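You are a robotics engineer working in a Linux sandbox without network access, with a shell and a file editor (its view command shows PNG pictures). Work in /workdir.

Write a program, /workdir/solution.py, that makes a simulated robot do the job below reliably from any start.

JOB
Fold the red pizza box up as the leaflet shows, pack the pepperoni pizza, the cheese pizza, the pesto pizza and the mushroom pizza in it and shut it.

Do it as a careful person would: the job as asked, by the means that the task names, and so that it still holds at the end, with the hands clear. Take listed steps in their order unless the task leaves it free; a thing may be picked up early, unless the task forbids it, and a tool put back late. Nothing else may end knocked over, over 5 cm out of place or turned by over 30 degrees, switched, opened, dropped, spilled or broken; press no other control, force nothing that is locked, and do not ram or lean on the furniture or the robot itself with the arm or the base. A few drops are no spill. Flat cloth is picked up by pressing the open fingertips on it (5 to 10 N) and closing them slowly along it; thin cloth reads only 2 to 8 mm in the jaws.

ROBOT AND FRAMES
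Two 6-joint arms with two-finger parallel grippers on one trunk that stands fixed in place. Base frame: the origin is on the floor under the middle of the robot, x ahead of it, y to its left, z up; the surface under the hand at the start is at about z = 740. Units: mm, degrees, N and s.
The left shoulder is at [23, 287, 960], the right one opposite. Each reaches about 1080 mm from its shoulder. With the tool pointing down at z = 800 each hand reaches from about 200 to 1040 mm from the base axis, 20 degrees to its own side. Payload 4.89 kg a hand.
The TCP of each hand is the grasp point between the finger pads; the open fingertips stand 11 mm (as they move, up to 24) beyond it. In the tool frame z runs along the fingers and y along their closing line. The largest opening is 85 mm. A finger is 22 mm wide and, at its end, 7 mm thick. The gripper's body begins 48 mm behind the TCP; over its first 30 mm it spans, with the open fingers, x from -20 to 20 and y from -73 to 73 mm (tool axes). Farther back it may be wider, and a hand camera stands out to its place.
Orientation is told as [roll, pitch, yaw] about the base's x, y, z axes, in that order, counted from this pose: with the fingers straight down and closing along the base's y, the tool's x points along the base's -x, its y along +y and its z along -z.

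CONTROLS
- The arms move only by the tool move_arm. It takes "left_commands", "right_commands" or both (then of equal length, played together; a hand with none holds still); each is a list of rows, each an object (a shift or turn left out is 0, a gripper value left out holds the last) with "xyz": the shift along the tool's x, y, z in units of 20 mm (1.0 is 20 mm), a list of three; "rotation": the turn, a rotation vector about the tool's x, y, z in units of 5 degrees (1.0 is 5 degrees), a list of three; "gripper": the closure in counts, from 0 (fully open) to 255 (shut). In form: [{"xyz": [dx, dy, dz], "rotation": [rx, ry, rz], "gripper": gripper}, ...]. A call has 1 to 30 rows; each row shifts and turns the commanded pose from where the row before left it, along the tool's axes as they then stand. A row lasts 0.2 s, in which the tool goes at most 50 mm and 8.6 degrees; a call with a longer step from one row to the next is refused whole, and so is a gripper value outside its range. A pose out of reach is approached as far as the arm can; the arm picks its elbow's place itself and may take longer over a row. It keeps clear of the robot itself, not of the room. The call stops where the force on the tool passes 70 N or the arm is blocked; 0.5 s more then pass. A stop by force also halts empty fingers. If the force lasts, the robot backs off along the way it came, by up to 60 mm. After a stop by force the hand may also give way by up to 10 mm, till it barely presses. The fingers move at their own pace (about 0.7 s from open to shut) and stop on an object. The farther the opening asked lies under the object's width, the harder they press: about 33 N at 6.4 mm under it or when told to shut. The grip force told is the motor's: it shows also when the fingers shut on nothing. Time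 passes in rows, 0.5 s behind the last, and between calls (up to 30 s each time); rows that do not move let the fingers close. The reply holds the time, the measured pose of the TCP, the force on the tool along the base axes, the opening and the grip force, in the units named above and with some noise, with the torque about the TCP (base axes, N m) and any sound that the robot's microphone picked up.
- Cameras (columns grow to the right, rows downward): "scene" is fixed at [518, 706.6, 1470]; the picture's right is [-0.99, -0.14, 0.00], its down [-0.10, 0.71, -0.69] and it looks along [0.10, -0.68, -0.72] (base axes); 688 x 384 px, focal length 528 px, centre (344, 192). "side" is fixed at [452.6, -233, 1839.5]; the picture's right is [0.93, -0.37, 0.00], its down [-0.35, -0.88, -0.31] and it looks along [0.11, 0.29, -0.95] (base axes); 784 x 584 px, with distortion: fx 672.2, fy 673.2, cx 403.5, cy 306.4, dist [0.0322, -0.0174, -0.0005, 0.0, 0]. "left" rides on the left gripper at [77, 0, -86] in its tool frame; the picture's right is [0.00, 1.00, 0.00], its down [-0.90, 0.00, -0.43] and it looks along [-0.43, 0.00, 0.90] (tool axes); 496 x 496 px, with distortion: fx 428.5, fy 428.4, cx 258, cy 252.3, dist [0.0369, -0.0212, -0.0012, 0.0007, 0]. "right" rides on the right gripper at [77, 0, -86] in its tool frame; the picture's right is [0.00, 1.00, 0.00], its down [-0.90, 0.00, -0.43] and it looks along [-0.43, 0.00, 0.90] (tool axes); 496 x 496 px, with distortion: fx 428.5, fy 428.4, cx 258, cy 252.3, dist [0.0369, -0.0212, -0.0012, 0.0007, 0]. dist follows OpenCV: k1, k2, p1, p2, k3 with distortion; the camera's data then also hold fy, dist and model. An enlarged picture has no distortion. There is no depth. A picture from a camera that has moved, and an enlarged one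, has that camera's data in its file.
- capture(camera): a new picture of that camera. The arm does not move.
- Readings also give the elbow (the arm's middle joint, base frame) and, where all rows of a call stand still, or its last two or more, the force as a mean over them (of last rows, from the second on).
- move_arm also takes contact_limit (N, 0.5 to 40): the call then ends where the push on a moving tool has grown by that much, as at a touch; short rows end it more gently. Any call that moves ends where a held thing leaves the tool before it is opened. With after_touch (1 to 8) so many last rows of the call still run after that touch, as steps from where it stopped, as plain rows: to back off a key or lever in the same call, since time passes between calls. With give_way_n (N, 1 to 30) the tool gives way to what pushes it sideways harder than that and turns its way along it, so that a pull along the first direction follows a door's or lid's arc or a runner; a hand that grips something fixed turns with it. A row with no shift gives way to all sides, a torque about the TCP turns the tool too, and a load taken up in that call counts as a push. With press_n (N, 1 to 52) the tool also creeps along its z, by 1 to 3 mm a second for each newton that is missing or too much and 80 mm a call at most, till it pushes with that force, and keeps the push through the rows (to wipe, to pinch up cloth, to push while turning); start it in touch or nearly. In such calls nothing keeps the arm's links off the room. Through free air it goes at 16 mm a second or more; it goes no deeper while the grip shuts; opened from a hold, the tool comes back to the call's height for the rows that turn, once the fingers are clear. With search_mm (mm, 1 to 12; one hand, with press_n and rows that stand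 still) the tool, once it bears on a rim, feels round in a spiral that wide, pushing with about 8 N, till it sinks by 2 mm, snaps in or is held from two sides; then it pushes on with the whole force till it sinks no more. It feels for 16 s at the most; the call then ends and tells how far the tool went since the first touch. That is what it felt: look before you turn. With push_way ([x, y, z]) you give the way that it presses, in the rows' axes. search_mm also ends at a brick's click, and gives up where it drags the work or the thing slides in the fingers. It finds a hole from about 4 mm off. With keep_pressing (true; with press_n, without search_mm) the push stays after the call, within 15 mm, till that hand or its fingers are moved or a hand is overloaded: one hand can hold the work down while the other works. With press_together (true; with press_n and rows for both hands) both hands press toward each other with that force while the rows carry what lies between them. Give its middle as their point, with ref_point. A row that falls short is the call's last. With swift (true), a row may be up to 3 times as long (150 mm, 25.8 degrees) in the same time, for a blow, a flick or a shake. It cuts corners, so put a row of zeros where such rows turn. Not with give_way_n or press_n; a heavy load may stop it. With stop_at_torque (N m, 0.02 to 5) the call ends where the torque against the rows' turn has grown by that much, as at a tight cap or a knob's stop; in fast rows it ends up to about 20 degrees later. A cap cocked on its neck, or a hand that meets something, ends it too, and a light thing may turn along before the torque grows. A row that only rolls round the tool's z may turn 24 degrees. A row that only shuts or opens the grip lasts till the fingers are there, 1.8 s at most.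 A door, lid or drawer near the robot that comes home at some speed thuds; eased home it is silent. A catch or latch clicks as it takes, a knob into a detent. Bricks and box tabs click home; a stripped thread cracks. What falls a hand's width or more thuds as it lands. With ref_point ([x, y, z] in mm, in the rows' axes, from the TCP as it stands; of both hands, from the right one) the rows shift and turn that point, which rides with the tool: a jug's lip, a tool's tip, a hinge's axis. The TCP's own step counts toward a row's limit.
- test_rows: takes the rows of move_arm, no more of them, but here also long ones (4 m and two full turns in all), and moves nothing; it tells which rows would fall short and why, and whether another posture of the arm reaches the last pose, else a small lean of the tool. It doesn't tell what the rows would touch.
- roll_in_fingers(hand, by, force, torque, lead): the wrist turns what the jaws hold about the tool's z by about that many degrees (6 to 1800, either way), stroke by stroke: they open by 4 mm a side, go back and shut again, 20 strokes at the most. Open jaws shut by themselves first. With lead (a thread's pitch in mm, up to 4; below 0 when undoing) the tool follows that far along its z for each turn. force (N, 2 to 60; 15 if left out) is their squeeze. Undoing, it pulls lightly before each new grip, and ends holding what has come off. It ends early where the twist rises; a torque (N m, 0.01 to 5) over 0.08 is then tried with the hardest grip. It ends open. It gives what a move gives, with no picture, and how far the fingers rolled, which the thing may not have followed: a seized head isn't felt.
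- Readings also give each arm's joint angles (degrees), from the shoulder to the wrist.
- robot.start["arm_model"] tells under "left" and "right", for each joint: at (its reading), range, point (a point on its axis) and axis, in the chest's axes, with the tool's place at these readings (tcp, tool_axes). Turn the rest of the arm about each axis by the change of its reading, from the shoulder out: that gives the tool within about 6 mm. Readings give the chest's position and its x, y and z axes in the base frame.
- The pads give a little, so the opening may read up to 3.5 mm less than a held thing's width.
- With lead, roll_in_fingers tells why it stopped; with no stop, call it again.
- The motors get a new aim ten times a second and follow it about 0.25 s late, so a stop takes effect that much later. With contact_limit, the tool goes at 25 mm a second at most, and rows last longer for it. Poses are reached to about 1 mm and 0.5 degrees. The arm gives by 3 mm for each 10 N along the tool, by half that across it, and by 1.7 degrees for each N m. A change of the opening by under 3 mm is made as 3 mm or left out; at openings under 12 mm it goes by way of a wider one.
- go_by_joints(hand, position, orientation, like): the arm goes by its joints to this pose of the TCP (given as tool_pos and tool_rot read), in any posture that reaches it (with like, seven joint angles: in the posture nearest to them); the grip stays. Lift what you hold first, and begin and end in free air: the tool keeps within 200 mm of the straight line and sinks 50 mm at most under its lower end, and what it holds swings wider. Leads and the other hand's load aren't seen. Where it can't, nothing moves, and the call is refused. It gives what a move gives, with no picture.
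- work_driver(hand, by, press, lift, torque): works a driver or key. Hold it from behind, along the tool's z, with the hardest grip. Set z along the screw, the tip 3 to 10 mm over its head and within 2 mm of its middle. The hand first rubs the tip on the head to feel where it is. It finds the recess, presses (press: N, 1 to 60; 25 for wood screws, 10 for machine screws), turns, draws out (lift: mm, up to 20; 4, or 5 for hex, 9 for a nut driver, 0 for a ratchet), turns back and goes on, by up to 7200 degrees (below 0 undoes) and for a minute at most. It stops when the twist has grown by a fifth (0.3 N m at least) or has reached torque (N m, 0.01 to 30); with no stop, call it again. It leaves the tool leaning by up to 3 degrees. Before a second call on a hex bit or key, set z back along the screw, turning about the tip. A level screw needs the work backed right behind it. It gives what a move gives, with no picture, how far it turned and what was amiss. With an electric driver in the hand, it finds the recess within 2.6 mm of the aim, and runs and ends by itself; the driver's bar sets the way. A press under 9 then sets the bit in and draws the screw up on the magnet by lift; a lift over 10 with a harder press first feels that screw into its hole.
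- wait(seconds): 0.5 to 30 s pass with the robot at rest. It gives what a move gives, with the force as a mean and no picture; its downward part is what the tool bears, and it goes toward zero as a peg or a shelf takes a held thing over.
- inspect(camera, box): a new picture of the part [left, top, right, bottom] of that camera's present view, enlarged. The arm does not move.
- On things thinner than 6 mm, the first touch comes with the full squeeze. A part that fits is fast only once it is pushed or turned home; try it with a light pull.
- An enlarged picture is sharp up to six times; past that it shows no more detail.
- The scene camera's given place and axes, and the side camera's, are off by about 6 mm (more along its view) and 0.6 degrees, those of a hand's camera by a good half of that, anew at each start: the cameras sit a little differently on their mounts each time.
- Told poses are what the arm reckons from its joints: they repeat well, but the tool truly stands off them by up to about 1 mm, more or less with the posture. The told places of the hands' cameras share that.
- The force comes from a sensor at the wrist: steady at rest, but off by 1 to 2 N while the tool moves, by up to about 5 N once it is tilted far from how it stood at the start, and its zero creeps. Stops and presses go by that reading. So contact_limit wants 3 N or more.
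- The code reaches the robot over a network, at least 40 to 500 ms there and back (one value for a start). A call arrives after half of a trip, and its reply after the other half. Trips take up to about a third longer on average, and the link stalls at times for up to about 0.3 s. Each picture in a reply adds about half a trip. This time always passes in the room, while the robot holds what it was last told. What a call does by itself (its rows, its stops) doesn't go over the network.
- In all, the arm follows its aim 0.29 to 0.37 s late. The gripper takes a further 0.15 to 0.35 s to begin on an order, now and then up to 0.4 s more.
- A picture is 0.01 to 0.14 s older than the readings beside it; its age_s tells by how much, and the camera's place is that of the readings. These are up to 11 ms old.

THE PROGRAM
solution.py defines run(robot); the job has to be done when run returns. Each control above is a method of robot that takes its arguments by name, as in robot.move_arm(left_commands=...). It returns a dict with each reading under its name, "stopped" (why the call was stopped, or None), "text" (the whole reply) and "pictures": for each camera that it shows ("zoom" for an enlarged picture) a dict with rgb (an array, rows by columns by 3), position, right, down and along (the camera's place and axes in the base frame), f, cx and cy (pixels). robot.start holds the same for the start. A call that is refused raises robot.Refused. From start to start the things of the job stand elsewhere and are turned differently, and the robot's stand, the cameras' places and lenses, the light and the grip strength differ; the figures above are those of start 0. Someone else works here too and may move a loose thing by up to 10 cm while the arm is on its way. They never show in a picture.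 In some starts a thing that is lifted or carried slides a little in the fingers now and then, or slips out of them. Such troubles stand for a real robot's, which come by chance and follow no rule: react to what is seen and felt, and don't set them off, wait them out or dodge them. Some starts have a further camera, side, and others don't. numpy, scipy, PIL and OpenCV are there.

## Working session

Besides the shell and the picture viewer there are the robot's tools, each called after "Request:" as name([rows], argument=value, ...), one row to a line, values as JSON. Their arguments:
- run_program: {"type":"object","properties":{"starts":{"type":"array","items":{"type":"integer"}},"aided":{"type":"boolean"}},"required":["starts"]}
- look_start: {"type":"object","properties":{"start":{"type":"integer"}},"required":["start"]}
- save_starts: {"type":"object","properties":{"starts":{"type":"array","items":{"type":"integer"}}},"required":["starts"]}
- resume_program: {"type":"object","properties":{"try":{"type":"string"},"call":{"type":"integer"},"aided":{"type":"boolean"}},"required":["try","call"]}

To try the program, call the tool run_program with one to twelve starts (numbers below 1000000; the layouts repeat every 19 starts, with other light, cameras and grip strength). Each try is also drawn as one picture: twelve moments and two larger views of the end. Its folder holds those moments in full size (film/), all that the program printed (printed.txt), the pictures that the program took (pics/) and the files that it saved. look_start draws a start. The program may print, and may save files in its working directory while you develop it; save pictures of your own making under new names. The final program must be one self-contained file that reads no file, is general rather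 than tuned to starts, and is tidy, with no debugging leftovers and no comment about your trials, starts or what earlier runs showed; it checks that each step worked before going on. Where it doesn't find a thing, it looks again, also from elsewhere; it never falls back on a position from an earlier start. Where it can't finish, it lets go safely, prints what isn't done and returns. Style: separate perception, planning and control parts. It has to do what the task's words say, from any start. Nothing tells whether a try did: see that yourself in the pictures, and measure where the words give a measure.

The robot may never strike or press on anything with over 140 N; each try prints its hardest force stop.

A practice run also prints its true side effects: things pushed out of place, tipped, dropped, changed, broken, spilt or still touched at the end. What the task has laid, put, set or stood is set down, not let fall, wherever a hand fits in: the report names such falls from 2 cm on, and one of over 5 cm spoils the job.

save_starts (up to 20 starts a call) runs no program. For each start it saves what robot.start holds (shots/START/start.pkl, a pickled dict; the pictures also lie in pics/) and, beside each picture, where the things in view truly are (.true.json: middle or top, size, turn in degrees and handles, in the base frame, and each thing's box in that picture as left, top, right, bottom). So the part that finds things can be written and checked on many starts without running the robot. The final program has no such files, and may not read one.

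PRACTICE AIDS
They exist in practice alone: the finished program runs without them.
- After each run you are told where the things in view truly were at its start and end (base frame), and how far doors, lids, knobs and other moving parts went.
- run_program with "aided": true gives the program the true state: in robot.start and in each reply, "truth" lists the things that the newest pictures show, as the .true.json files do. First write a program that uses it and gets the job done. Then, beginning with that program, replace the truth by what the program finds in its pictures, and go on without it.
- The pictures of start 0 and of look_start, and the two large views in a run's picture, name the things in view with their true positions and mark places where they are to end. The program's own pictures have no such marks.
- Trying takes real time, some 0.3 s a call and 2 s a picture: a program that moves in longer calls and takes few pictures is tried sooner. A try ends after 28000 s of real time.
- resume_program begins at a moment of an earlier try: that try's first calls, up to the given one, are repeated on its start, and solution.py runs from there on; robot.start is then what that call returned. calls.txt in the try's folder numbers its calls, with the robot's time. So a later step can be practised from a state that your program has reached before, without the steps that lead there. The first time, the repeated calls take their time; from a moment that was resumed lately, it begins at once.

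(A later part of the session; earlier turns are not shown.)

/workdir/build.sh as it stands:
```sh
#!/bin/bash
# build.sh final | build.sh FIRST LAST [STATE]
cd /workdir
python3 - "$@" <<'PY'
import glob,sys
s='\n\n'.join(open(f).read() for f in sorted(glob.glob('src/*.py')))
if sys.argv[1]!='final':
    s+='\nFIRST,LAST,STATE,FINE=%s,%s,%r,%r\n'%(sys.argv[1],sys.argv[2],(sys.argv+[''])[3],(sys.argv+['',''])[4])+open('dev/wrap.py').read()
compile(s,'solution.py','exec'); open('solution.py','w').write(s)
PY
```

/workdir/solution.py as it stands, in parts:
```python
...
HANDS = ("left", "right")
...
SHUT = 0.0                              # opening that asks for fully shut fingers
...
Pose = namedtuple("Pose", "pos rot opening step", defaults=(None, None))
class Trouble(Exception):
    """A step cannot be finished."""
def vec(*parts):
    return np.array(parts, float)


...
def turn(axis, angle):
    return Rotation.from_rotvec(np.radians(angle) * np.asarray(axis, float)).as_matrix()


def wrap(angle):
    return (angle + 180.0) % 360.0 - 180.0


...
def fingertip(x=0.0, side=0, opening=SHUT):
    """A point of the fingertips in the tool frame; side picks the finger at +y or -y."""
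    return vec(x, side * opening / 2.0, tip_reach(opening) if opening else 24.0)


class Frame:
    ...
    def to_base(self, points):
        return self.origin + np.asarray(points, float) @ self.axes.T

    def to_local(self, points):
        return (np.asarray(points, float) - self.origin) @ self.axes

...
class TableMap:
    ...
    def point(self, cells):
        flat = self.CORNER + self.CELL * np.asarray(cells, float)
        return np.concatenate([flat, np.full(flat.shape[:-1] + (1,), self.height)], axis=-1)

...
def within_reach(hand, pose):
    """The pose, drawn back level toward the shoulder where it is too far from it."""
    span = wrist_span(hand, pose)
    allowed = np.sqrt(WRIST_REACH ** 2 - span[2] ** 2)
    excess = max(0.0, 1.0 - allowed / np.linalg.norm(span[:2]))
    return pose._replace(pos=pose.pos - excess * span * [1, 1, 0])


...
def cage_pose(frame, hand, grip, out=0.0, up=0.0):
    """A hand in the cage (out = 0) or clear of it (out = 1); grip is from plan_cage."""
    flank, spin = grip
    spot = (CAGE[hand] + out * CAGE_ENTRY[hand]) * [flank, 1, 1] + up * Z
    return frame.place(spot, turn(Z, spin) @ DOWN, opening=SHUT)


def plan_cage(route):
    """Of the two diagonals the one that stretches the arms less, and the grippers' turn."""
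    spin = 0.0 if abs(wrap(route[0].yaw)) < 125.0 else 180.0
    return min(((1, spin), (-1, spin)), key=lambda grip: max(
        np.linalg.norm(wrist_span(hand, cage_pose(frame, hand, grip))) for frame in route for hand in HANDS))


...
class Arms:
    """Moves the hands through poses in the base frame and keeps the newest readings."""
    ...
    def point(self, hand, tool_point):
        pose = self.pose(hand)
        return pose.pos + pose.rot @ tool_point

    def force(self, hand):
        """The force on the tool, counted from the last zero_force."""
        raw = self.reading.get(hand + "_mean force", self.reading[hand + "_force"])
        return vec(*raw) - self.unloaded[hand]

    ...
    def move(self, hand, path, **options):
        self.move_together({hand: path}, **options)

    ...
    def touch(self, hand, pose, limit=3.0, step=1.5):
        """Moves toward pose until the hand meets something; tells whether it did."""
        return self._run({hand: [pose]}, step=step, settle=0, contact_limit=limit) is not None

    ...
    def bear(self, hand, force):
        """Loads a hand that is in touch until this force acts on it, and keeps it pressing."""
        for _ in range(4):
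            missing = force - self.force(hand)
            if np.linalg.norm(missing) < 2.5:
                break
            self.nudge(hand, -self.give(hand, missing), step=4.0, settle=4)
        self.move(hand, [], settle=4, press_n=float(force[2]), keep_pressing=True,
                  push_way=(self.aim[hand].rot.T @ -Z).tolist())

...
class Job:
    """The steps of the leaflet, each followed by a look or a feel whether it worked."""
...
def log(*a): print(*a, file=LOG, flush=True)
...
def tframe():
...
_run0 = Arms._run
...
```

View /workdir/dev/m.png

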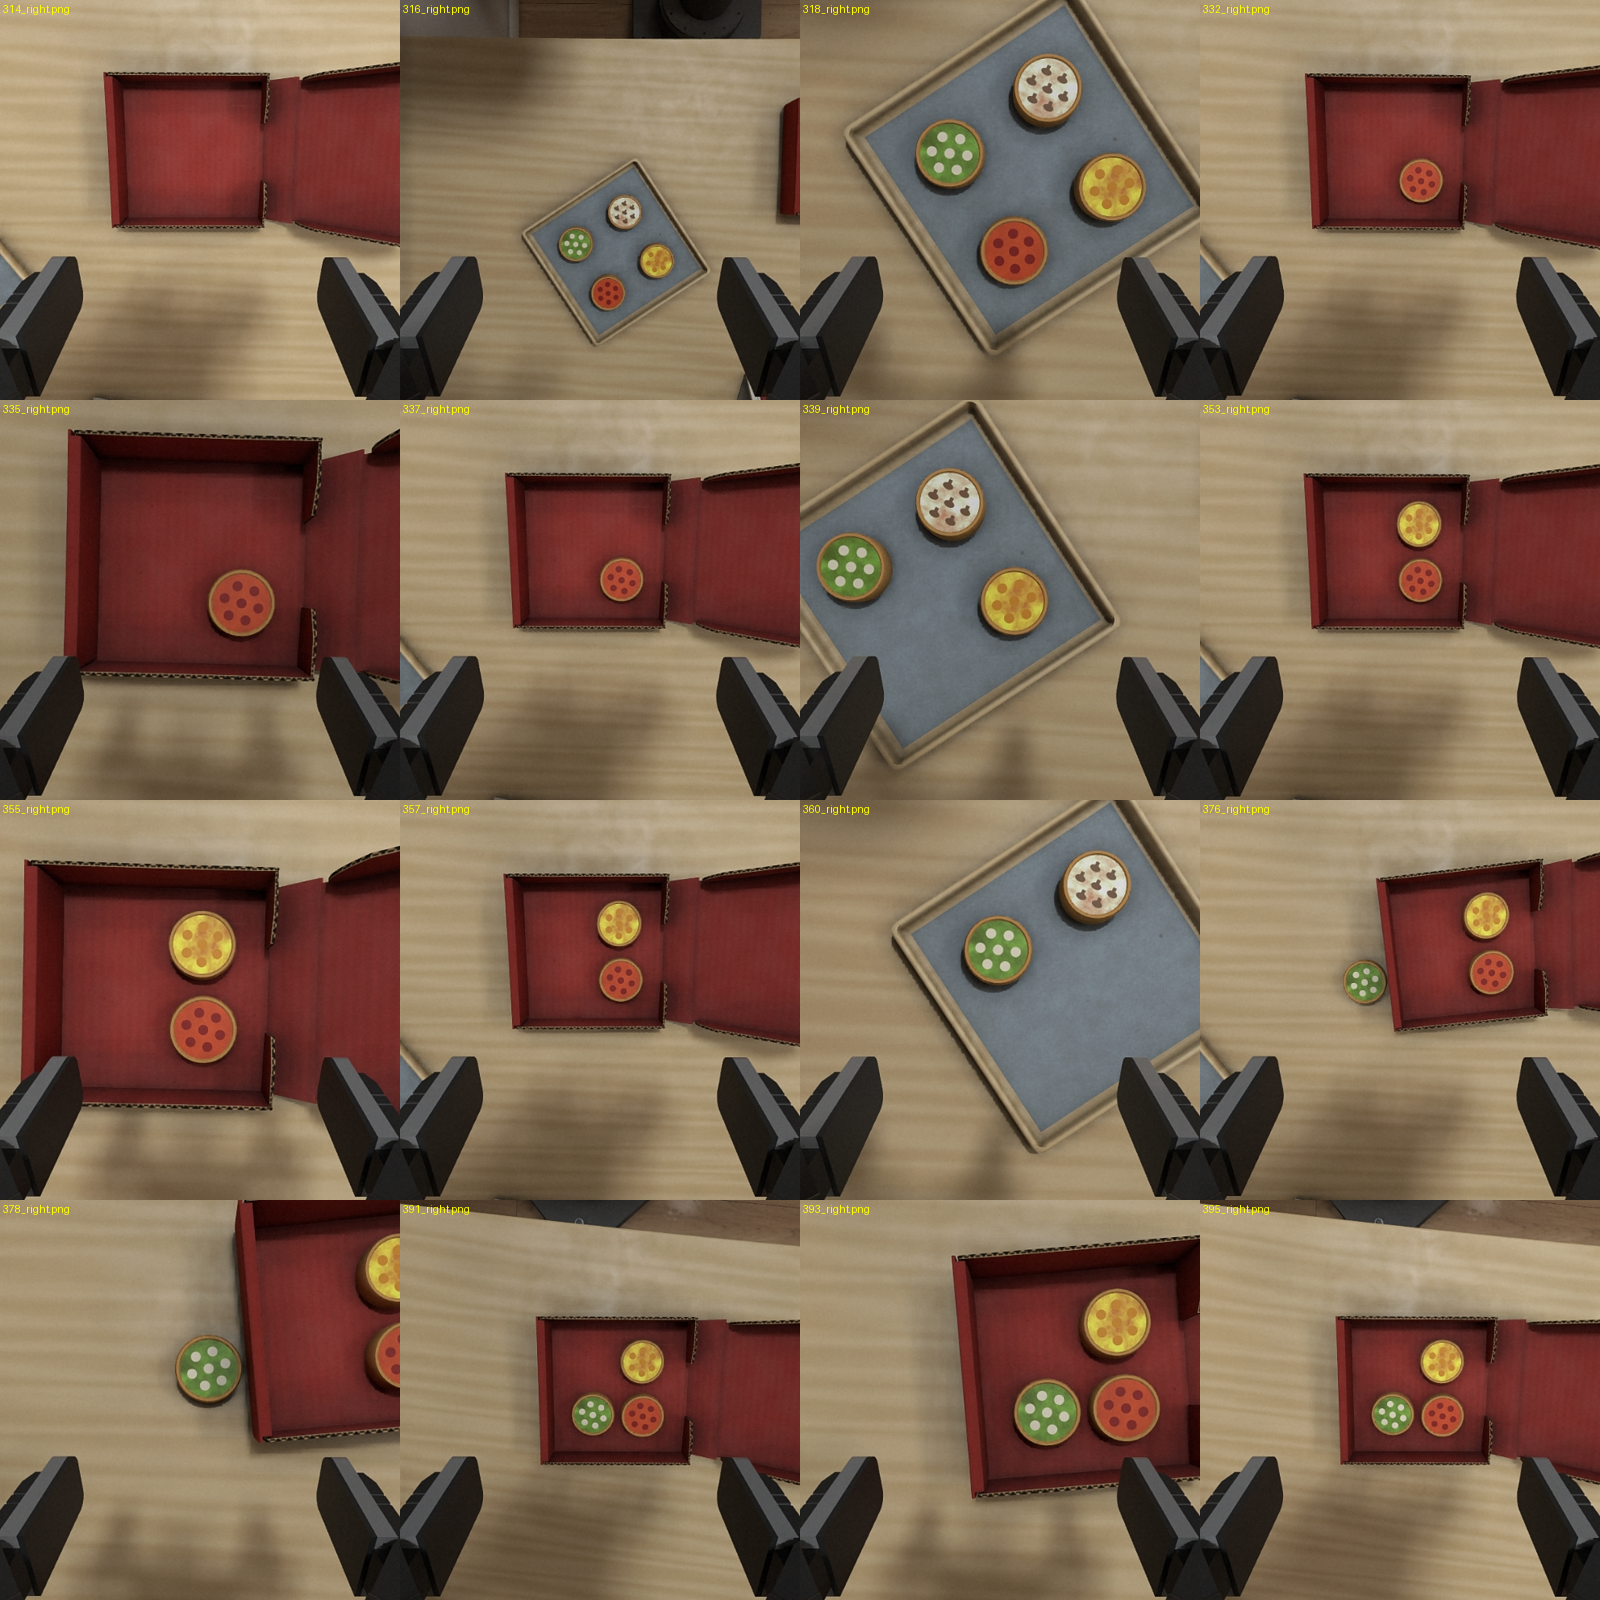

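```bash
cd /workdir && cat > dev/mont.py <<'E'
import sys,glob
from PIL import Image, ImageDraw
# mont.py out size cols files...
size,cols=int(sys.argv[1]),int(sys.argv[2]); fs=sys.argv[3:]
ims=[Image.open(f).convert('RGB') for f in fs]
h=int(size*ims[0].height/ims[0].width)
W=Image.new('RGB',(cols*size,-(-len(fs)//cols)*h))
for i,(f,im) in enumerate(zip(fs,ims)):
    im=im.resize((size,h)); ImageDraw.Draw(im).text((3,3),f[-26:],fill='yellow'); W.paste(im,(i%cols*size,i//cols*h))
W.save('/workdir/dev/m.png')
E
P=runs/055_start3/pics; python3 dev/mont.py 400 3 $P/397_right.png $P/405_right.png $P/414_right.png $P/424_right.png $P/435_right.png $P/445_right.png
```

```text
(no output)
```

View /workdir/dev/m.png

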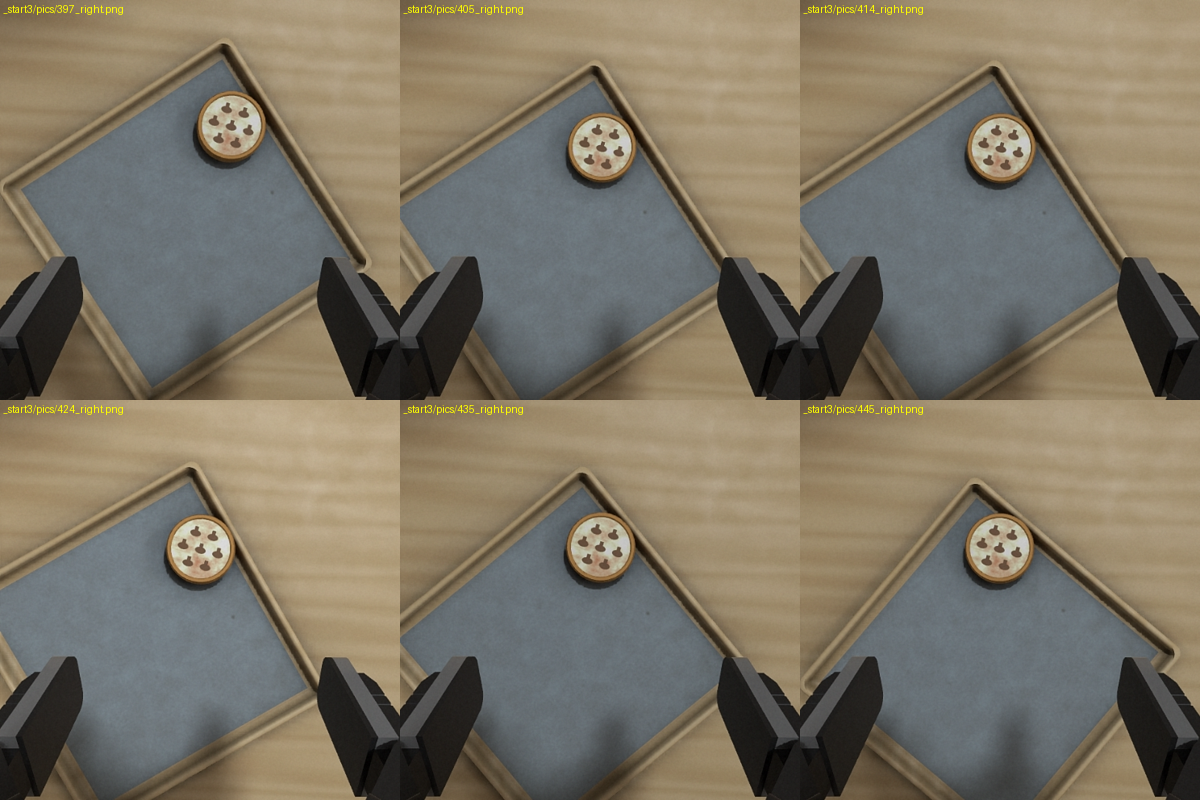

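```bash
cd /workdir && cat > dev/exp_slide.py <<'E'

def slide(self, route):
    arms, start, grip = self.arms, self.frame, plan_cage(route)
    VAR = {'tilt': np.eye(3)}
    def pose(frame, hand, out, up):
        p = cage_pose(frame, hand, grip, out, up); tip = p.pos + p.rot @ fingertip(); rot = p.rot @ VAR['tilt']
        return Pose(tip - rot @ fingertip(), rot, SHUT)
    def go(frames, out, up, **o):
        return _run0(arms, {h: [pose(f, h, out, up) for f in frames] for h in HANDS}, **o)
    for hand in HANDS:
        arms.move(hand, [within_reach(hand, cage_pose(start, hand, grip, 1, 200)), cage_pose(start, hand, grip, 1, 60)])
    go([start], 1, 12)
    for hand in HANDS: arms.touch(hand, cage_pose(start, hand, grip, 1, -8))
    go([start], 0, 0, step=4.0)
    full = [start] + route
    i = 0
    for name, up, tilt in (('press', 0, 0), ('hover', 3.0, 0), ('tilt', 0.3, 3), ('light', 1.6, 0), ('press', 0, 0)):
        VAR['tilt'] = turn(vec(.7071, .7071, 0), tilt); n = 0
        for rep in range(6):
            seq = list(range(0, 37, 6))[1:] if rep % 2 == 0 else list(range(30, -1, -6))
            for j in seq:
                for _ in range(5):
                    st = go(full[i:j + 1] if j >= i else full[j:i + 1][::-1], 0, up, step=8.0, settle=0)
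                    if not st: break
                    n += 1; log('   STOP', name, rep, j, st[:40])
                    F = tframe(); i = min(range(37), key=lambda k: np.linalg.norm(full[k].to_base((0, -140, 0)) - F.to_base((0, -140, 0))) + np.linalg.norm(full[k].origin - F.origin))
                i = j
            F = tframe()
            log(name, rep, n, *[x for h in HANDS for x in (F.to_local(arms.point(h, fingertip())), arms.force(h))], full[i].to_local(F.origin)[:2], round(wrap(F.yaw - full[i].yaw), 1))
    raise Trouble('end of experiment')
Job.slide = slide
E
./build.sh 0 0 && cat dev/exp_slide.py >> solution.py
```

```text
(no output)
```

Request:
run_program(starts=[2,5], aided=true)

```text
start 2: the program ran to its end; ended at 623 s after 253 calls; force stops 52, the hardest at 70 N; side effects: none; picture: runs/056_start2/film.png
truly, at the start (base frame, mm): red pizza box middle [475.0, -31.0, 741.0], turned -51.0 degrees; pepperoni pizza middle [450.0, -464.0, 753.0], turned 18.0 degrees; red pizza box inside top [476.0, -30.0, 743.0], turned -51.0 degrees; cheese pizza middle [534.0, -438.0, 753.0], turned 58.0 degrees; pesto pizza middle [423.0, -381.0, 753.0], turned 98.0 degrees; mushroom pizza middle [507.0, -354.0, 753.0], turned 138.0 degrees; red pizza box back wall middle [558.0, 37.0, 741.0], turned to -0.0 degrees (shut 90.0, open 0.0); red pizza box right back ear middle [622.0, -43.0, 741.0], turned to 0.0 degrees (shut 90.0, open 0.0); pizza project tray middle [479.0, -409.0, 748.0], turned 18.0 degrees; red pizza box right side middle [539.0, -110.0, 741.0], turned to 0.0 degrees (shut 90.0, open 0.0); red pizza box lid middle [637.0, 101.0, 741.0], turned to 0.0 degrees (shut 90.0, open 0.0); red pizza box left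 back ear middle [493.0, 116.0, 741.0], turned to 0.0 degrees (shut 90.0, open 0.0); red pizza box right lid wing middle [698.0, 31.0, 741.0], turned to 0.0 degrees (shut 90.0, open 0.0); red pizza box left side middle [410.0, 49.0, 741.0], turned to 0.0 degrees (shut 90.0, open 0.0); red pizza box left lid wing middle [581.0, 175.0, 741.0], turned to 0.0 degrees (shut 90.0, open 0.0); red pizza box front wall middle [391.0, -98.0, 741.0], turned to -0.0 degrees (shut 90.0, open 0.0)
truly, at the end (base frame, mm): red pizza box middle [506.0, -18.0, 742.0], turned -55.0 degrees; pepperoni pizza middle [450.0, -464.0, 753.0], turned 18.0 degrees; red pizza box inside top [508.0, -17.0, 743.0], turned -55.0 degrees; cheese pizza middle [534.0, -438.0, 753.0], turned 58.0 degrees; pesto pizza middle [423.0, -381.0, 753.0], turned 98.0 degrees; mushroom pizza middle [507.0, -354.0, 753.0], turned 138.0 degrees; red pizza box left back ear middle [534.0, 127.0, 742.0], turned to -0.0 degrees (shut 90.0, open 0.0); red pizza box right front ear middle [477.0, -164.0, 742.0], turned to 0.0 degrees (shut 90.0, open 0.0); red pizza box inner wall middle [380.0, -108.0, 742.0], turned to -0.0 degrees (shut 90.0, open 0.0); red pizza box wall top middle [399.0, -94.0, 742.0], turned to 0.0 degrees (shut 90.0, open 0.0); red pizza box left side middle [447.0, 65.0, 742.0], turned to -0.0 degrees (shut 90.0, open 0.0); red pizza box front wall middle [419.0, -80.0, 742.0], turned to 0.0 degrees (shut 90.0, open 0.0); red pizza box left lid wing middle [625.0, 180.0, 742.0], turned to 0.0 degrees (shut 90.0, open 0.0); red pizza box back wall middle [594.0, 44.0, 742.0], turned to -0.0 degrees (shut 90.0, open 0.0); red pizza box lid middle [677.0, 103.0, 742.0], turned to 0.0 degrees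 (shut 90.0, open 0.0); red pizza box right side middle [565.0, -101.0, 742.0], turned to -0.0 degrees (shut 90.0, open 0.0)
truly, parts that move: red pizza box back wall turns from 90 (shut) to 0 (open) degrees: -0 at the start, -0.2 to -0 on the way, -0 at the end; red pizza box right back ear turns from 90 (shut) to 0 (open) degrees: 0 at the start, 0 to 0.1 on the way, 0.1 at the end; red pizza box right side turns from 90 (shut) to 0 (open) degrees: 0 at the start, -0.3 to 0.1 on the way, -0 at the end; red pizza box lid turns from 90 (shut) to 0 (open) degrees: 0 at the start, 0 to 0.2 on the way, 0 at the end; red pizza box left back ear turns from 90 (shut) to 0 (open) degrees: 0 at the start, -0.2 to 0.1 on the way, -0 at the end; red pizza box right lid wing turns from 90 (shut) to 0 (open) degrees: 0 at the start, 0 to 0 on the way, 0 at the end; red pizza box left side turns from 90 (shut) to 0 (open) degrees: 0 at the start, -0.2 to 0.1 on the way, -0 at the end; red pizza box left lid wing turns from 90 (shut) to 0 (open) degrees: 0 at the start, -0.2 to 0 on the way, 0 at the end
Not done: laying the box ready; end of experiment.

start 5: the program ran to its end; ended at 521 s after 206 calls; force stops 2, the hardest at 70 N; side effects: none; picture: runs/056_start5/film.png
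truly, at the start (base frame, mm): red pizza box middle [417.0, 113.0, 741.0], turned -33.0 degrees; pepperoni pizza middle [382.0, -188.0, 753.0], turned -86.0 degrees; red pizza box inside top [418.0, 114.0, 743.0], turned -33.0 degrees; cheese pizza middle [388.0, -276.0, 753.0], turned -46.0 degrees; pesto pizza middle [470.0, -183.0, 753.0], turned -6.0 degrees; mushroom pizza middle [476.0, -271.0, 753.0], turned 34.0 degrees; pizza box leaflet middle [858.0, 82.0, 873.0], turned -94.0 degrees; red pizza box right lid wing middle [610.0, 239.0, 741.0], turned to 0.0 degrees (shut 90.0, open 0.0); red pizza box right back ear middle [560.0, 146.0, 741.0], turned to 0.0 degrees (shut 90.0, open 0.0); red pizza box lid middle [531.0, 288.0, 741.0], turned to 0.0 degrees (shut 90.0, open 0.0); red pizza box lid flap middle [585.0, 369.0, 741.0], turned to 0.0 degrees (shut 90.0, open 0.0); red pizza box back wall middle [476.0, 202.0, 741.0], turned to -0.0 degrees (shut 90.0, open 0.0); red pizza box right side middle [502.0, 57.0, 741.0], turned to 0.0 degrees (shut 90.0, open 0.0); red pizza box left lid wing middle [455.0, 341.0, 741.0], turned to 0.0 degrees (shut 90.0, open 0.0); pizza project tray middle [429.0, -229.0, 748.0], turned -86.0 degrees; red pizza box left back ear middle [390.0, 258.0, 741.0], turned to 0.0 degrees (shut 90.0, open 0.0)
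truly, at the end (base frame, mm): red pizza box middle [448.0, 201.0, 742.0], turned -19.0 degrees; pepperoni pizza middle [382.0, -188.0, 753.0], turned -86.0 degrees; red pizza box inside top [449.0, 203.0, 743.0], turned -19.0 degrees; cheese pizza middle [388.0, -276.0, 753.0], turned -46.0 degrees; pesto pizza middle [470.0, -183.0, 753.0], turned -6.0 degrees; mushroom pizza middle [476.0, -271.0, 753.0], turned 34.0 degrees; red pizza box right side middle [545.0, 167.0, 742.0], turned to -0.1 degrees (shut 90.0, open 0.0); red pizza box right back ear middle [580.0, 268.0, 742.0], turned to 0.3 degrees (shut 90.0, open 0.0); red pizza box left front ear middle [316.0, 133.0, 742.0], turned to 0.1 degrees (shut 90.0, open 0.0); red pizza box right front ear middle [508.0, 65.0, 742.0], turned to 0.1 degrees (shut 90.0, open 0.0); red pizza box inner wall middle [397.0, 56.0, 742.0], turned to -0.0 degrees (shut 90.0, open 0.0); red pizza box wall top middle [405.0, 78.0, 742.0], turned to -0.0 degrees (shut 90.0, open 0.0); red pizza box front wall middle [413.0, 100.0, 742.0], turned to 0.0 degrees (shut 90.0, open 0.0); red pizza box back wall middle [484.0, 303.0, 742.0], turned to -0.0 degrees (shut 90.0, open 0.0); pizza box leaflet middle [858.0, 82.0, 873.0], turned -94.0 degrees; red pizza box right lid wing middle [606.0, 371.0, 742.0], turned to 0.1 degrees (shut 90.0, open 0.0)
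truly, parts that move: red pizza box right lid wing turns from 90 (shut) to 0 (open) degrees: 0 at the start, -0.1 to 0.1 on the way, 0.1 at the end; red pizza box right back ear turns from 90 (shut) to 0 (open) degrees: 0 at the start, -0.1 to 0.4 on the way, 0.3 at the end; red pizza box lid turns from 90 (shut) to 0 (open) degrees: 0 at the start, 0 to 0.1 on the way, 0 at the end; red pizza box lid flap turns from 90 (shut) to 0 (open) degrees: 0 at the start, 0 to 0 on the way, 0 at the end; red pizza box back wall turns from 90 (shut) to 0 (open) degrees: -0 at the start, -0.1 to 0.1 on the way, -0 at the end; red pizza box right side turns from 90 (shut) to 0 (open) degrees: 0 at the start, -0.1 to 0.2 on the way, -0.1 at the end; red pizza box left lid wing turns from 90 (shut) to 0 (open) degrees: 0 at the start, 0 to 0 on the way, 0 at the end; red pizza box left back ear turns from 90 (shut) to 0 (open) degrees: 0 at the start, 0 to 0 on the way, 0 at the end
Not done: laying the box ready; end of experiment.
```

```bash
cd /workdir; for s in 2 5; do echo "== $s"; grep -E "^(press|hover|tilt|light)" runs/056_start$s/log.txt | cut -c1-170 | awk 'NR%2==0'; grep STOP runs/056_start$s/log.txt | awk '{printf "%s/%s/%s/%s%s ", $2,$3,$4,$8,substr($9,2,1)}'; echo; done
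```

```text
== 2
press 1 11 [-103.9  138.6   -0.3] [1.4 3.3 9.1] [  88.7 -146.    -0.1] [5.2 0.5 9. ] [0.3 4.2] 1.0
press 3 21 [-104.7  138.    -0.1] [1.8 2.8 7.5] [  89.3 -147.3   -0.2] [3.4 1.3 6.3] [1.3 4.4] 0.8
press 5 32 [-98.6 134.3   2.4] [ 4.2  3.4 11. ] [  88.  -156.9   -0.3] [3.8 0.6 6.5] [-1.4 11.2] 2.3
hover 1 0 [-116.7  124.9    2.6] [1.8 2.5 6.5] [ 101.1 -143.7    0.9] [0.4 0.6 0.4] [1.7 7.4] -4.1
hover 3 0 [-118.7  119.8    2.7] [1.5 1.2 5.8] [ 108.1 -140.9    2. ] [1.9 0.9 3.1] [-0.4  8.3] -6.0
hover 5 0 [-120.8  115.8    2.6] [1.8 1.1 3.3] [  88.2 -160.3    1.5] [0.5 0.  1.5] [10.3 19.7] -2.0
tilt 1 2 [-120.5  115.4    2.7] [ 3.3  3.4 12.3] [  88.1 -158.9    0.2] [3.9 0.4 6. ] [10.7 20.7] -2.3
tilt 3 2 [-121.7  114.2    2.9] [ 4.1  3.6 12.3] [  87.9 -159.1    0.2] [4.  0.6 6.3] [11.  21.2] -2.6
tilt 5 4 [-122.4  112.5    2.6] [ 3.6  3.5 12.7] [  88.2 -159.7    0.5] [4.1 0.8 6.1] [11.4 22.2] -2.8
light 1 0 [-121.8  111.2    2.6] [ 4.1  3.2 10.4] [  88.7 -162.6    0. ] [0.3 0.4 0.2] [11.1 23.5] -2.8
light 3 0 [-120.8  110.9    2.5] [ 4.5  3.2 10.5] [  88.  -165.6    0. ] [ 0.4  0.5 -0.3] [11.  25.6] -2.3
light 5 1 [-121.5  111.5    2.7] [3.1 2.6 8.4] [  87.6 -162.     0. ] [ 1.8 -0.3  3.3] [10.7 22.7] -2.4
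press 1 3 [-120.5  109.7    2.6] [ 4.2  3.1 11.3] [  88.1 -164.5    0. ] [4.9 1.  9. ] [11.5 26.5] -2.3
press 3 10 [-119.2  105.4    2.5] [ 4.4  4.4 13.3] [  87.6 -171.1   -0.2] [4.3 0.1 6.7] [10.9 32.4] -1.8
press 5 15 [-121.   101.5    2.5] [ 5.   3.9 12.4] [  93.6 -168.7   -0.1] [3.1 0.8 5.8] [ 9.7 31.9] -3.8
press/0/6/4r press/0/6/6r press/0/6/5r press/0/6/4r press/0/6/7r press/0/12/4r press/0/12/6r press/1/30/6l press/1/30/6l press/1/30/8l press/1/24/5l press/2/6/5r press/2/6/4r press/2/6/5r press/2/6/4r press/2/12/5r press/2/12/4r press/3/30/6l press/3/30/5l press/3/30/8l press/3/24/7l press/4/6/5r press/4/6/4r press/4/6/4r press/4/6/4r press/4/6/9r press/4/12/6r press/4/12/7r press/4/12/5r press/5/30/7l press/5/30/8l press/5/30/5l tilt/0/6/9r tilt/0/6/6r tilt/4/6/9r tilt/4/6/6r light/4/6/8r press/0/6/4r press/0/6/10r press/0/12/5r press/2/6/4r press/2/6/5r press/2/6/3r press/2/6/7r press/2/6/1r press/2/12/7r press/2/12/8r press/4/6/5r press/4/6/5r press/4/6/4r press/4/6/5r press/4/12/4r 
== 5
press 1 0 [105.3 137.1   0.3] [4.  2.5 6.5] [ -91.3 -145.5   -0.4] [ 4.  -1.7  7. ] [2.  3.5] -0.0
press 3 0 [105.3 137.1   0.4] [4.3 1.6 6.6] [ -91.2 -144.9   -0.4] [ 3.8 -0.9  5.7] [2.1 3.3] -0.0
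press 5 0 [105.4 136.7   0.2] [4.3 2.3 6.9] [ -91.  -144.3   -0.2] [ 4.2 -0.8  6.2] [1.7 3.2] 0.1
hover 1 0 [122.  138.6   0.6] [ 0.6 -0.1  0.1] [ -62.3 -147.9    2.4] [3.5 1.  6.3] [-20.9   4.5] -2.0
hover 3 0 [122.1 131.3   2.9] [1.6 0.7 5.6] [ -57.4 -158.1    2.4] [ 4.  -0.5  6.3] [-22.7  14.1] -2.9
hover 5 0 [130.9 118.5   1.1] [1.1 0.2 1.5] [ -48.9 -170.5    2.5] [ 2.9 -0.8  6.9] [-30.8  26.7] -2.9
tilt 1 0 [143.9  96.7   0.5] [3.2 1.4 5.8] [ -59.4 -174.3    2.5] [ 6.2 -1.2 13.8] [-33.2  37.1] 2.2
tilt 3 0 [134.5  41.    0.6] [4.2 1.6 6.4] [-103.1 -202.9   -0.1] [ 4.7 -0.9  6.7] [-18.8  76.9] 9.7
tilt 5 0 [134.6  27.2   0.5] [3.9 1.4 7.9] [-114.  -205.3    0.1] [ 3.5 -0.5  5.7] [-18.7  84.8] 12.3
light 1 0 [134.6  17.5   0.1] [2.9 1.2 4.3] [-117.9 -210.3   -0.3] [ 1.9 -0.8  2.4] [-20.9  90.8] 13.2
light 3 0 [134.8  15.3   0.3] [1.9 1.1 4.4] [-118.8 -210.7   -0.1] [ 2.  -0.6  3. ] [-21.2  92.3] 13.7
light 5 0 [134.8  14.3   0. ] [2.3 1.1 3.9] [-119.3 -211.3   -0.3] [0.5 0.  0.2] [-21.5  92.8] 13.7
press 1 1 [136.   15.4   0.3] [3.9 2.4 6.8] [-121.9 -212.    -0.3] [ 4.1 -1.   6.6] [-21.5  92.8] 13.7
press 3 2 [135.5  15.7   0.2] [3.  1.5 6.2] [-122.4 -211.7   -0.3] [ 3.6 -1.   6.2] [-21.5  92.8] 13.7
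press 5 2 [136.2  15.5   0.4] [3.7 2.2 6.5] [-121.8 -211.5   -0.4] [ 4.2 -1.3  6.6] [-21.5  92.8] 13.7
press/0/6/10r press/2/6/5r 
```

```bash
cd /workdir && python3 - <<'E'
s=open('dev/exp_slide.py').read()
s=s.replace("for name, up, tilt in (('press', 0, 0), ('hover', 3.0, 0), ('tilt', 0.3, 3), ('light', 1.6, 0), ('press', 0, 0)):","for name, up, tilt, speed in (('press2', 0, 0, 2.0), ('press3', 0, 0, 3.0), ('press4', 0, 0, 4.5)):")
s=s.replace("step=8.0, settle=0","step=speed, settle=0").replace("range(6):","range(4):")
s+='''
_run1 = Arms._run
def _run2(self, paths, **kw):
    r = _run1(self, paths, **kw)
    for h in paths:
        p, a = self.pose(h), self.aim[h]
        log('      dev', h, p.pos - a.pos, np.round(Rotation.from_matrix(p.rot @ a.rot.T).as_rotvec(degrees=True), 2).tolist())
    return r
Arms._run = _run2
'''
open('dev/exp_slide.py','w').write(s)
E
./build.sh 0 0 && cat dev/exp_slide.py >> solution.py
```

```text
(no output)
```

Request:
run_program(starts=[2], aided=true)

```text
start 2: the program crashed; ended at 3 s after 1 calls; force stops 0; side effects: none; picture: runs/057_start2/film.png
truly, at the start (base frame, mm): red pizza box middle [475.0, -31.0, 741.0], turned -51.0 degrees; pepperoni pizza middle [450.0, -464.0, 753.0], turned 18.0 degrees; red pizza box inside top [476.0, -30.0, 743.0], turned -51.0 degrees; cheese pizza middle [534.0, -438.0, 753.0], turned 58.0 degrees; pesto pizza middle [423.0, -381.0, 753.0], turned 98.0 degrees; mushroom pizza middle [507.0, -354.0, 753.0], turned 138.0 degrees; red pizza box back wall middle [558.0, 37.0, 741.0], turned to -0.0 degrees (shut 90.0, open 0.0); red pizza box right back ear middle [622.0, -43.0, 741.0], turned to 0.0 degrees (shut 90.0, open 0.0); pizza project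 tray middle [479.0, -409.0, 748.0], turned 18.0 degrees; red pizza box right side middle [539.0, -110.0, 741.0], turned to 0.0 degrees (shut 90.0, open 0.0); red pizza box lid middle [637.0, 101.0, 741.0], turned to 0.0 degrees (shut 90.0, open 0.0); red pizza box left back ear middle [493.0, 116.0, 741.0], turned to 0.0 degrees (shut 90.0, open 0.0); red pizza box right lid wing middle [698.0, 31.0, 741.0], turned to 0.0 degrees (shut 90.0, open 0.0); red pizza box left side middle [410.0, 49.0, 741.0], turned to 0.0 degrees (shut 90.0, open 0.0); red pizza box left lid wing middle [581.0, 175.0, 741.0], turned to 0.0 degrees (shut 90.0, open 0.0); red pizza box front wall middle [391.0, -98.0, 741.0], turned to -0.0 degrees (shut 90.0, open 0.0)
truly, at the end (base frame, mm): red pizza box middle [475.0, -31.0, 741.0], turned -51.0 degrees; pepperoni pizza middle [450.0, -464.0, 753.0], turned 18.0 degrees; red pizza box inside top [476.0, -30.0, 743.0], turned -51.0 degrees; cheese pizza middle [534.0, -438.0, 753.0], turned 58.0 degrees; pesto pizza middle [423.0, -381.0, 753.0], turned 98.0 degrees; mushroom pizza middle [507.0, -354.0, 753.0], turned 138.0 degrees
truly, parts that move: red pizza box back wall turns from 90 (shut) to 0 (open) degrees: -0 at the start, -0 to -0 on the way, -0 at the end; red pizza box right back ear turns from 90 (shut) to 0 (open) degrees: 0 at the start, 0 to 0 on the way, 0 at the end; red pizza box right side turns from 90 (shut) to 0 (open) degrees: 0 at the start, 0 to 0 on the way, 0 at the end; red pizza box lid turns from 90 (shut) to 0 (open) degrees: 0 at the start, 0 to 0 on the way, 0 at the end; red pizza box left back ear turns from 90 (shut) to 0 (open) degrees: 0 at the start, 0 to 0 on the way, 0 at the end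; red pizza box right lid wing turns from 90 (shut) to 0 (open) degrees: 0 at the start, 0 to 0 on the way, 0 at the end; red pizza box left side turns from 90 (shut) to 0 (open) degrees: 0 at the start, 0 to 0 on the way, 0 at the end; red pizza box left lid wing turns from 90 (shut) to 0 (open) degrees: 0 at the start, 0 to 0 on the way, 0 at the end
Traceback (most recent call last):
  File "solution.py", line 1566, in run
    _main(spy)
    ~~~~~^^^^^
  File "solution.py", line 1478, in run
    step()
    ~~~~^^
  File "solution.py", line 1554, in g
    fn()
    ~~^^
  File "solution.py", line 1053, in lay_ready
    chart = self.survey()
  File "solution.py", line 994, in survey
    self.arms.move_together({hand: [view_from(hand, vec(*spot, self.table), 600.0, tilt=10.0)]
    ~~~~~~~~~~~~~~~~~~~~~~~^^^^^^^^^^^^^^^^^^^^^^^^^^^^^^^^^^^^^^^^^^^^^^^^^^^^^^^^^^^^^^^^^^^
  File "solution.py", line 852, in move_together
    stopped = self._run(paths, **options)
  File "solution.py", line 1601, in _run2
    r = _run1(self, paths, **kw)
  File "solution.py", line 1536, in _run
    j = JOB[0].box.frame
        ^^^^^^^^^^^^^^^^
AttributeError: 'NoneType' object has no attribute 'frame'
```

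```bash
cd /workdir; grep -E "^(press|hover|tilt|light)|dev|STOP" runs/057_start2/log.txt | cut -c1-170
```

```text
(no output)
```

```bash
cd /workdir && sed -i 's/^_run1 = Arms._run/_run1 = _run0/' dev/exp_slide.py && ./build.sh 0 0 && cat dev/exp_slide.py >> solution.py
```

```text
(no output)
```

Request:
run_program(starts=[2], aided=true)

```text
start 2: the program ran to its end; ended at 456 s after 125 calls; force stops 14, the hardest at 70 N; side effects: none; picture: runs/058_start2/film.png
truly, at the start (base frame, mm): red pizza box middle [475.0, -31.0, 741.0], turned -51.0 degrees; pepperoni pizza middle [450.0, -464.0, 753.0], turned 18.0 degrees; red pizza box inside top [476.0, -30.0, 743.0], turned -51.0 degrees; cheese pizza middle [534.0, -438.0, 753.0], turned 58.0 degrees; pesto pizza middle [423.0, -381.0, 753.0], turned 98.0 degrees; mushroom pizza middle [507.0, -354.0, 753.0], turned 138.0 degrees; red pizza box back wall middle [558.0, 37.0, 741.0], turned to -0.0 degrees (shut 90.0, open 0.0); red pizza box right back ear middle [622.0, -43.0, 741.0], turned to 0.0 degrees (shut 90.0, open 0.0); pizza project tray middle [479.0, -409.0, 748.0], turned 18.0 degrees; red pizza box right side middle [539.0, -110.0, 741.0], turned to 0.0 degrees (shut 90.0, open 0.0); red pizza box lid middle [637.0, 101.0, 741.0], turned to 0.0 degrees (shut 90.0, open 0.0); red pizza box left back ear middle [493.0, 116.0, 741.0], turned to 0.0 degrees (shut 90.0, open 0.0); red pizza box right lid wing middle [698.0, 31.0, 741.0], turned to 0.0 degrees (shut 90.0, open 0.0); red pizza box left side middle [410.0, 49.0, 741.0], turned to 0.0 degrees (shut 90.0, open 0.0); red pizza box left lid wing middle [581.0, 175.0, 741.0], turned to 0.0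 degrees (shut 90.0, open 0.0); red pizza box front wall middle [391.0, -98.0, 741.0], turned to -0.0 degrees (shut 90.0, open 0.0)
truly, at the end (base frame, mm): red pizza box middle [479.0, -29.0, 742.0], turned -50.0 degrees; pepperoni pizza middle [450.0, -464.0, 753.0], turned 18.0 degrees; red pizza box inside top [480.0, -28.0, 743.0], turned -50.0 degrees; cheese pizza middle [534.0, -438.0, 753.0], turned 58.0 degrees; pesto pizza middle [423.0, -381.0, 753.0], turned 98.0 degrees; mushroom pizza middle [507.0, -354.0, 753.0], turned 138.0 degrees; red pizza box left back ear middle [495.0, 118.0, 742.0], turned to 0.4 degrees (shut 90.0, open 0.0); red pizza box right front ear middle [460.0, -177.0, 742.0], turned to 0.0 degrees (shut 90.0, open 0.0); red pizza box left lid wing middle [582.0, 178.0, 742.0], turned to -0.0 degrees (shut 90.0, open 0.0); red pizza box inner wall middle [360.0, -128.0, 742.0], turned to 0.0 degrees (shut 90.0, open 0.0); red pizza box wall top middle [378.0, -113.0, 741.0], turned to 0.0 degrees (shut 90.0, open 0.0); red pizza box front wall middle [396.0, -97.0, 742.0], turned to -0.0 degrees (shut 90.0, open 0.0); red pizza box back wall middle [561.0, 40.0, 742.0], turned to 0.0 degrees (shut 90.0, open 0.0); red pizza box lid middle [639.0, 105.0, 742.0], turned to -0.0 degrees (shut 90.0, open 0.0); red pizza box left side middle [413.0, 50.0, 742.0], turned to 0.0 degrees (shut 90.0, open 0.0); red pizza box right side middle [544.0, -107.0, 742.0], turned to 0.0 degrees (shut 90.0, open 0.0)
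truly, parts that move: red pizza box back wall turns from 90 (shut) to 0 (open) degrees: -0 at the start, -0 to -0 on the way, 0 at the end; red pizza box right back ear turns from 90 (shut) to 0 (open) degrees: 0 at the start, 0 to 0 on the way, 0 at the end; red pizza box right side turns from 90 (shut) to 0 (open) degrees: 0 at the start, 0 to 0.1 on the way, 0 at the end; red pizza box lid turns from 90 (shut) to 0 (open) degrees: 0 at the start, 0 to 0 on the way, -0 at the end; red pizza box left back ear turns from 90 (shut) to 0 (open) degrees: 0 at the start, -0.1 to 0.4 on the way, 0.4 at the end; red pizza box right lid wing turns from 90 (shut) to 0 (open) degrees: 0 at the start, 0 to 0 on the way, 0 at the end; red pizza box left side turns from 90 (shut) to 0 (open) degrees: 0 at the start, 0 to 0 on the way, 0 at the end; red pizza box left lid wing turns from 90 (shut) to 0 (open) degrees: 0 at the start, -0.1 to 0 on the way, -0 at the end
Not done: laying the box ready; end of experiment.
```

```bash
cd /workdir; grep -E "^(press|hover|tilt|light)|dev|STOP" runs/058_start2/log.txt | cut -c1-170
```

```text
      dev left [-0.3 -0.3 -0.4] [-0.0, -0.0, -0.1]
      dev right [-0.5  0.5 -0. ] [-0.2, -0.0, 0.13]
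      dev right [-0.2 -0.1  0.7] [0.1, 0.2, 0.1]
      dev left [-0.5 -0.3  0. ] [0.1, 0.03, -0.2]
      dev left [ 0.  -0.1  0.5] [-0.1, -0.03, -0.1]
      dev left [-0.1 -0.5  0.3] [-0.1, -0.1, -0.17]
      dev left [ 0.7 -0.4  0.6] [0.19, -0.05, -0.2]
      dev left [-0.3 -0.5  0.7] [-0.15, -0.16, -0.03]
      dev left [-0.  -0.1  0.1] [0.1, -0.3, -0.18]
      dev left [ 0.5 -0.4  0.6] [-0.0, -0.0, -0.0]
      dev right [-0.2 -0.3  0.3] [0.06, -0.08, -0.1]
      dev left [0. 0. 0.] [0.0, 0.0, 0.0]
      dev right [0. 0. 0.] [0.0, 0.0, 0.0]
press2 0 0 [-110.9  137.9   -0.1] [3.3 1.2 6.1] [  89.8 -142.    -0.2] [ 0.4 -4.6  6.6] [ 3.6 -1. ] -0.9
press2 1 0 [-104.9  138.2   -0.3] [2.5 3.6 6.7] [  88.6 -146.6   -0.1] [3.5 0.5 6.5] [1.1 4.2] 0.7
press2 2 0 [-110.4  138.     0.1] [3.8 0.5 6.4] [  89.4 -141.9   -0.1] [ 2.5 -2.8  5.4] [ 3.6 -1.2] -0.9
press2 3 0 [-105.   137.8   -0.2] [1.9 3.2 7.7] [  89.4 -146.6   -0.1] [ 4.  -0.6  5.7] [0.8 4.5] 0.5
   STOP press3 0 6 stopped in row 15 (right hand): the forc
press3 0 1 [-113.2  137.7   -0.1] [5.2 1.  8.8] [  89.5 -141.6   -0.3] [ 2.1 -4.   7.5] [ 6.2 -0.4] -1.2
   STOP press3 1 30 stopped in row 6 (left hand): the force 
press3 1 2 [-105.   138.1   -0.3] [2.2 3.4 7. ] [  89. -147.    0.] [ 3.6 -0.2  6.2] [2.3 3.8] 0.8
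press3 2 2 [-111.3  138.2   -0.2] [3.6 1.  5.9] [  89.4 -141.8    0. ] [ 3.  -2.7  6.1] [ 5.2 -0.8] -0.7
press3 3 2 [-104.3  138.1   -0.2] [2.7 3.3 6.8] [  89.  -146.1   -0.2] [ 3.9 -0.2  6.2] [2.3 3.8] 0.8
   STOP press4 0 6 stopped in row 5 (right hand): the force
   STOP press4 0 6 stopped in row 9 (right hand): the force
   STOP press4 0 6 stopped in row 14 (right hand): the forc
press4 0 3 [-110.6  137.7   -0.2] [4.  1.8 5.5] [  89.8 -142.    -0.1] [ 1.4 -2.2  4. ] [ 3.8 -0.2] -0.7
   STOP press4 1 30 stopped in row 8 (left hand): the force 
   STOP press4 1 30 stopped in row 8 (left hand): the force 
press4 1 5 [-104.6  138.    -0.3] [3.2 2.9 6.4] [  89.3 -146.1    0. ] [4.  0.8 6.1] [1.  3.8] 0.7
   STOP press4 2 6 stopped in row 5 (right hand): the force
   STOP press4 2 6 stopped in row 6 (right hand): the force
   STOP press4 2 6 stopped in row 8 (right hand): the force
   STOP press4 2 6 stopped in row 11 (right hand): the forc
press4 2 9 [-110.4  137.7   -0.1] [3.9 2.  6.3] [  89.6 -142.1    0. ] [ 0.6 -4.1  6.5] [ 3.8 -0.6] -0.5
   STOP press4 3 30 stopped in row 5 (left hand): the force 
   STOP press4 3 30 stopped in row 5 (left hand): the force 
   STOP press4 3 30 stopped in row 5 (left hand): the force 
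press4 3 12 [-104.6  138.3   -0.3] [2.7 3.2 6.9] [  88.6 -147.2   -0.2] [3.6 0.  5.9] [1.1 4.2] 0.7
      dev left [ 0.2 -0.3  0.4] [0.08, 0.06, 0.2]
      dev right [-0.2 -0.2  0.4] [0.05, -0.22, 0.1]
```

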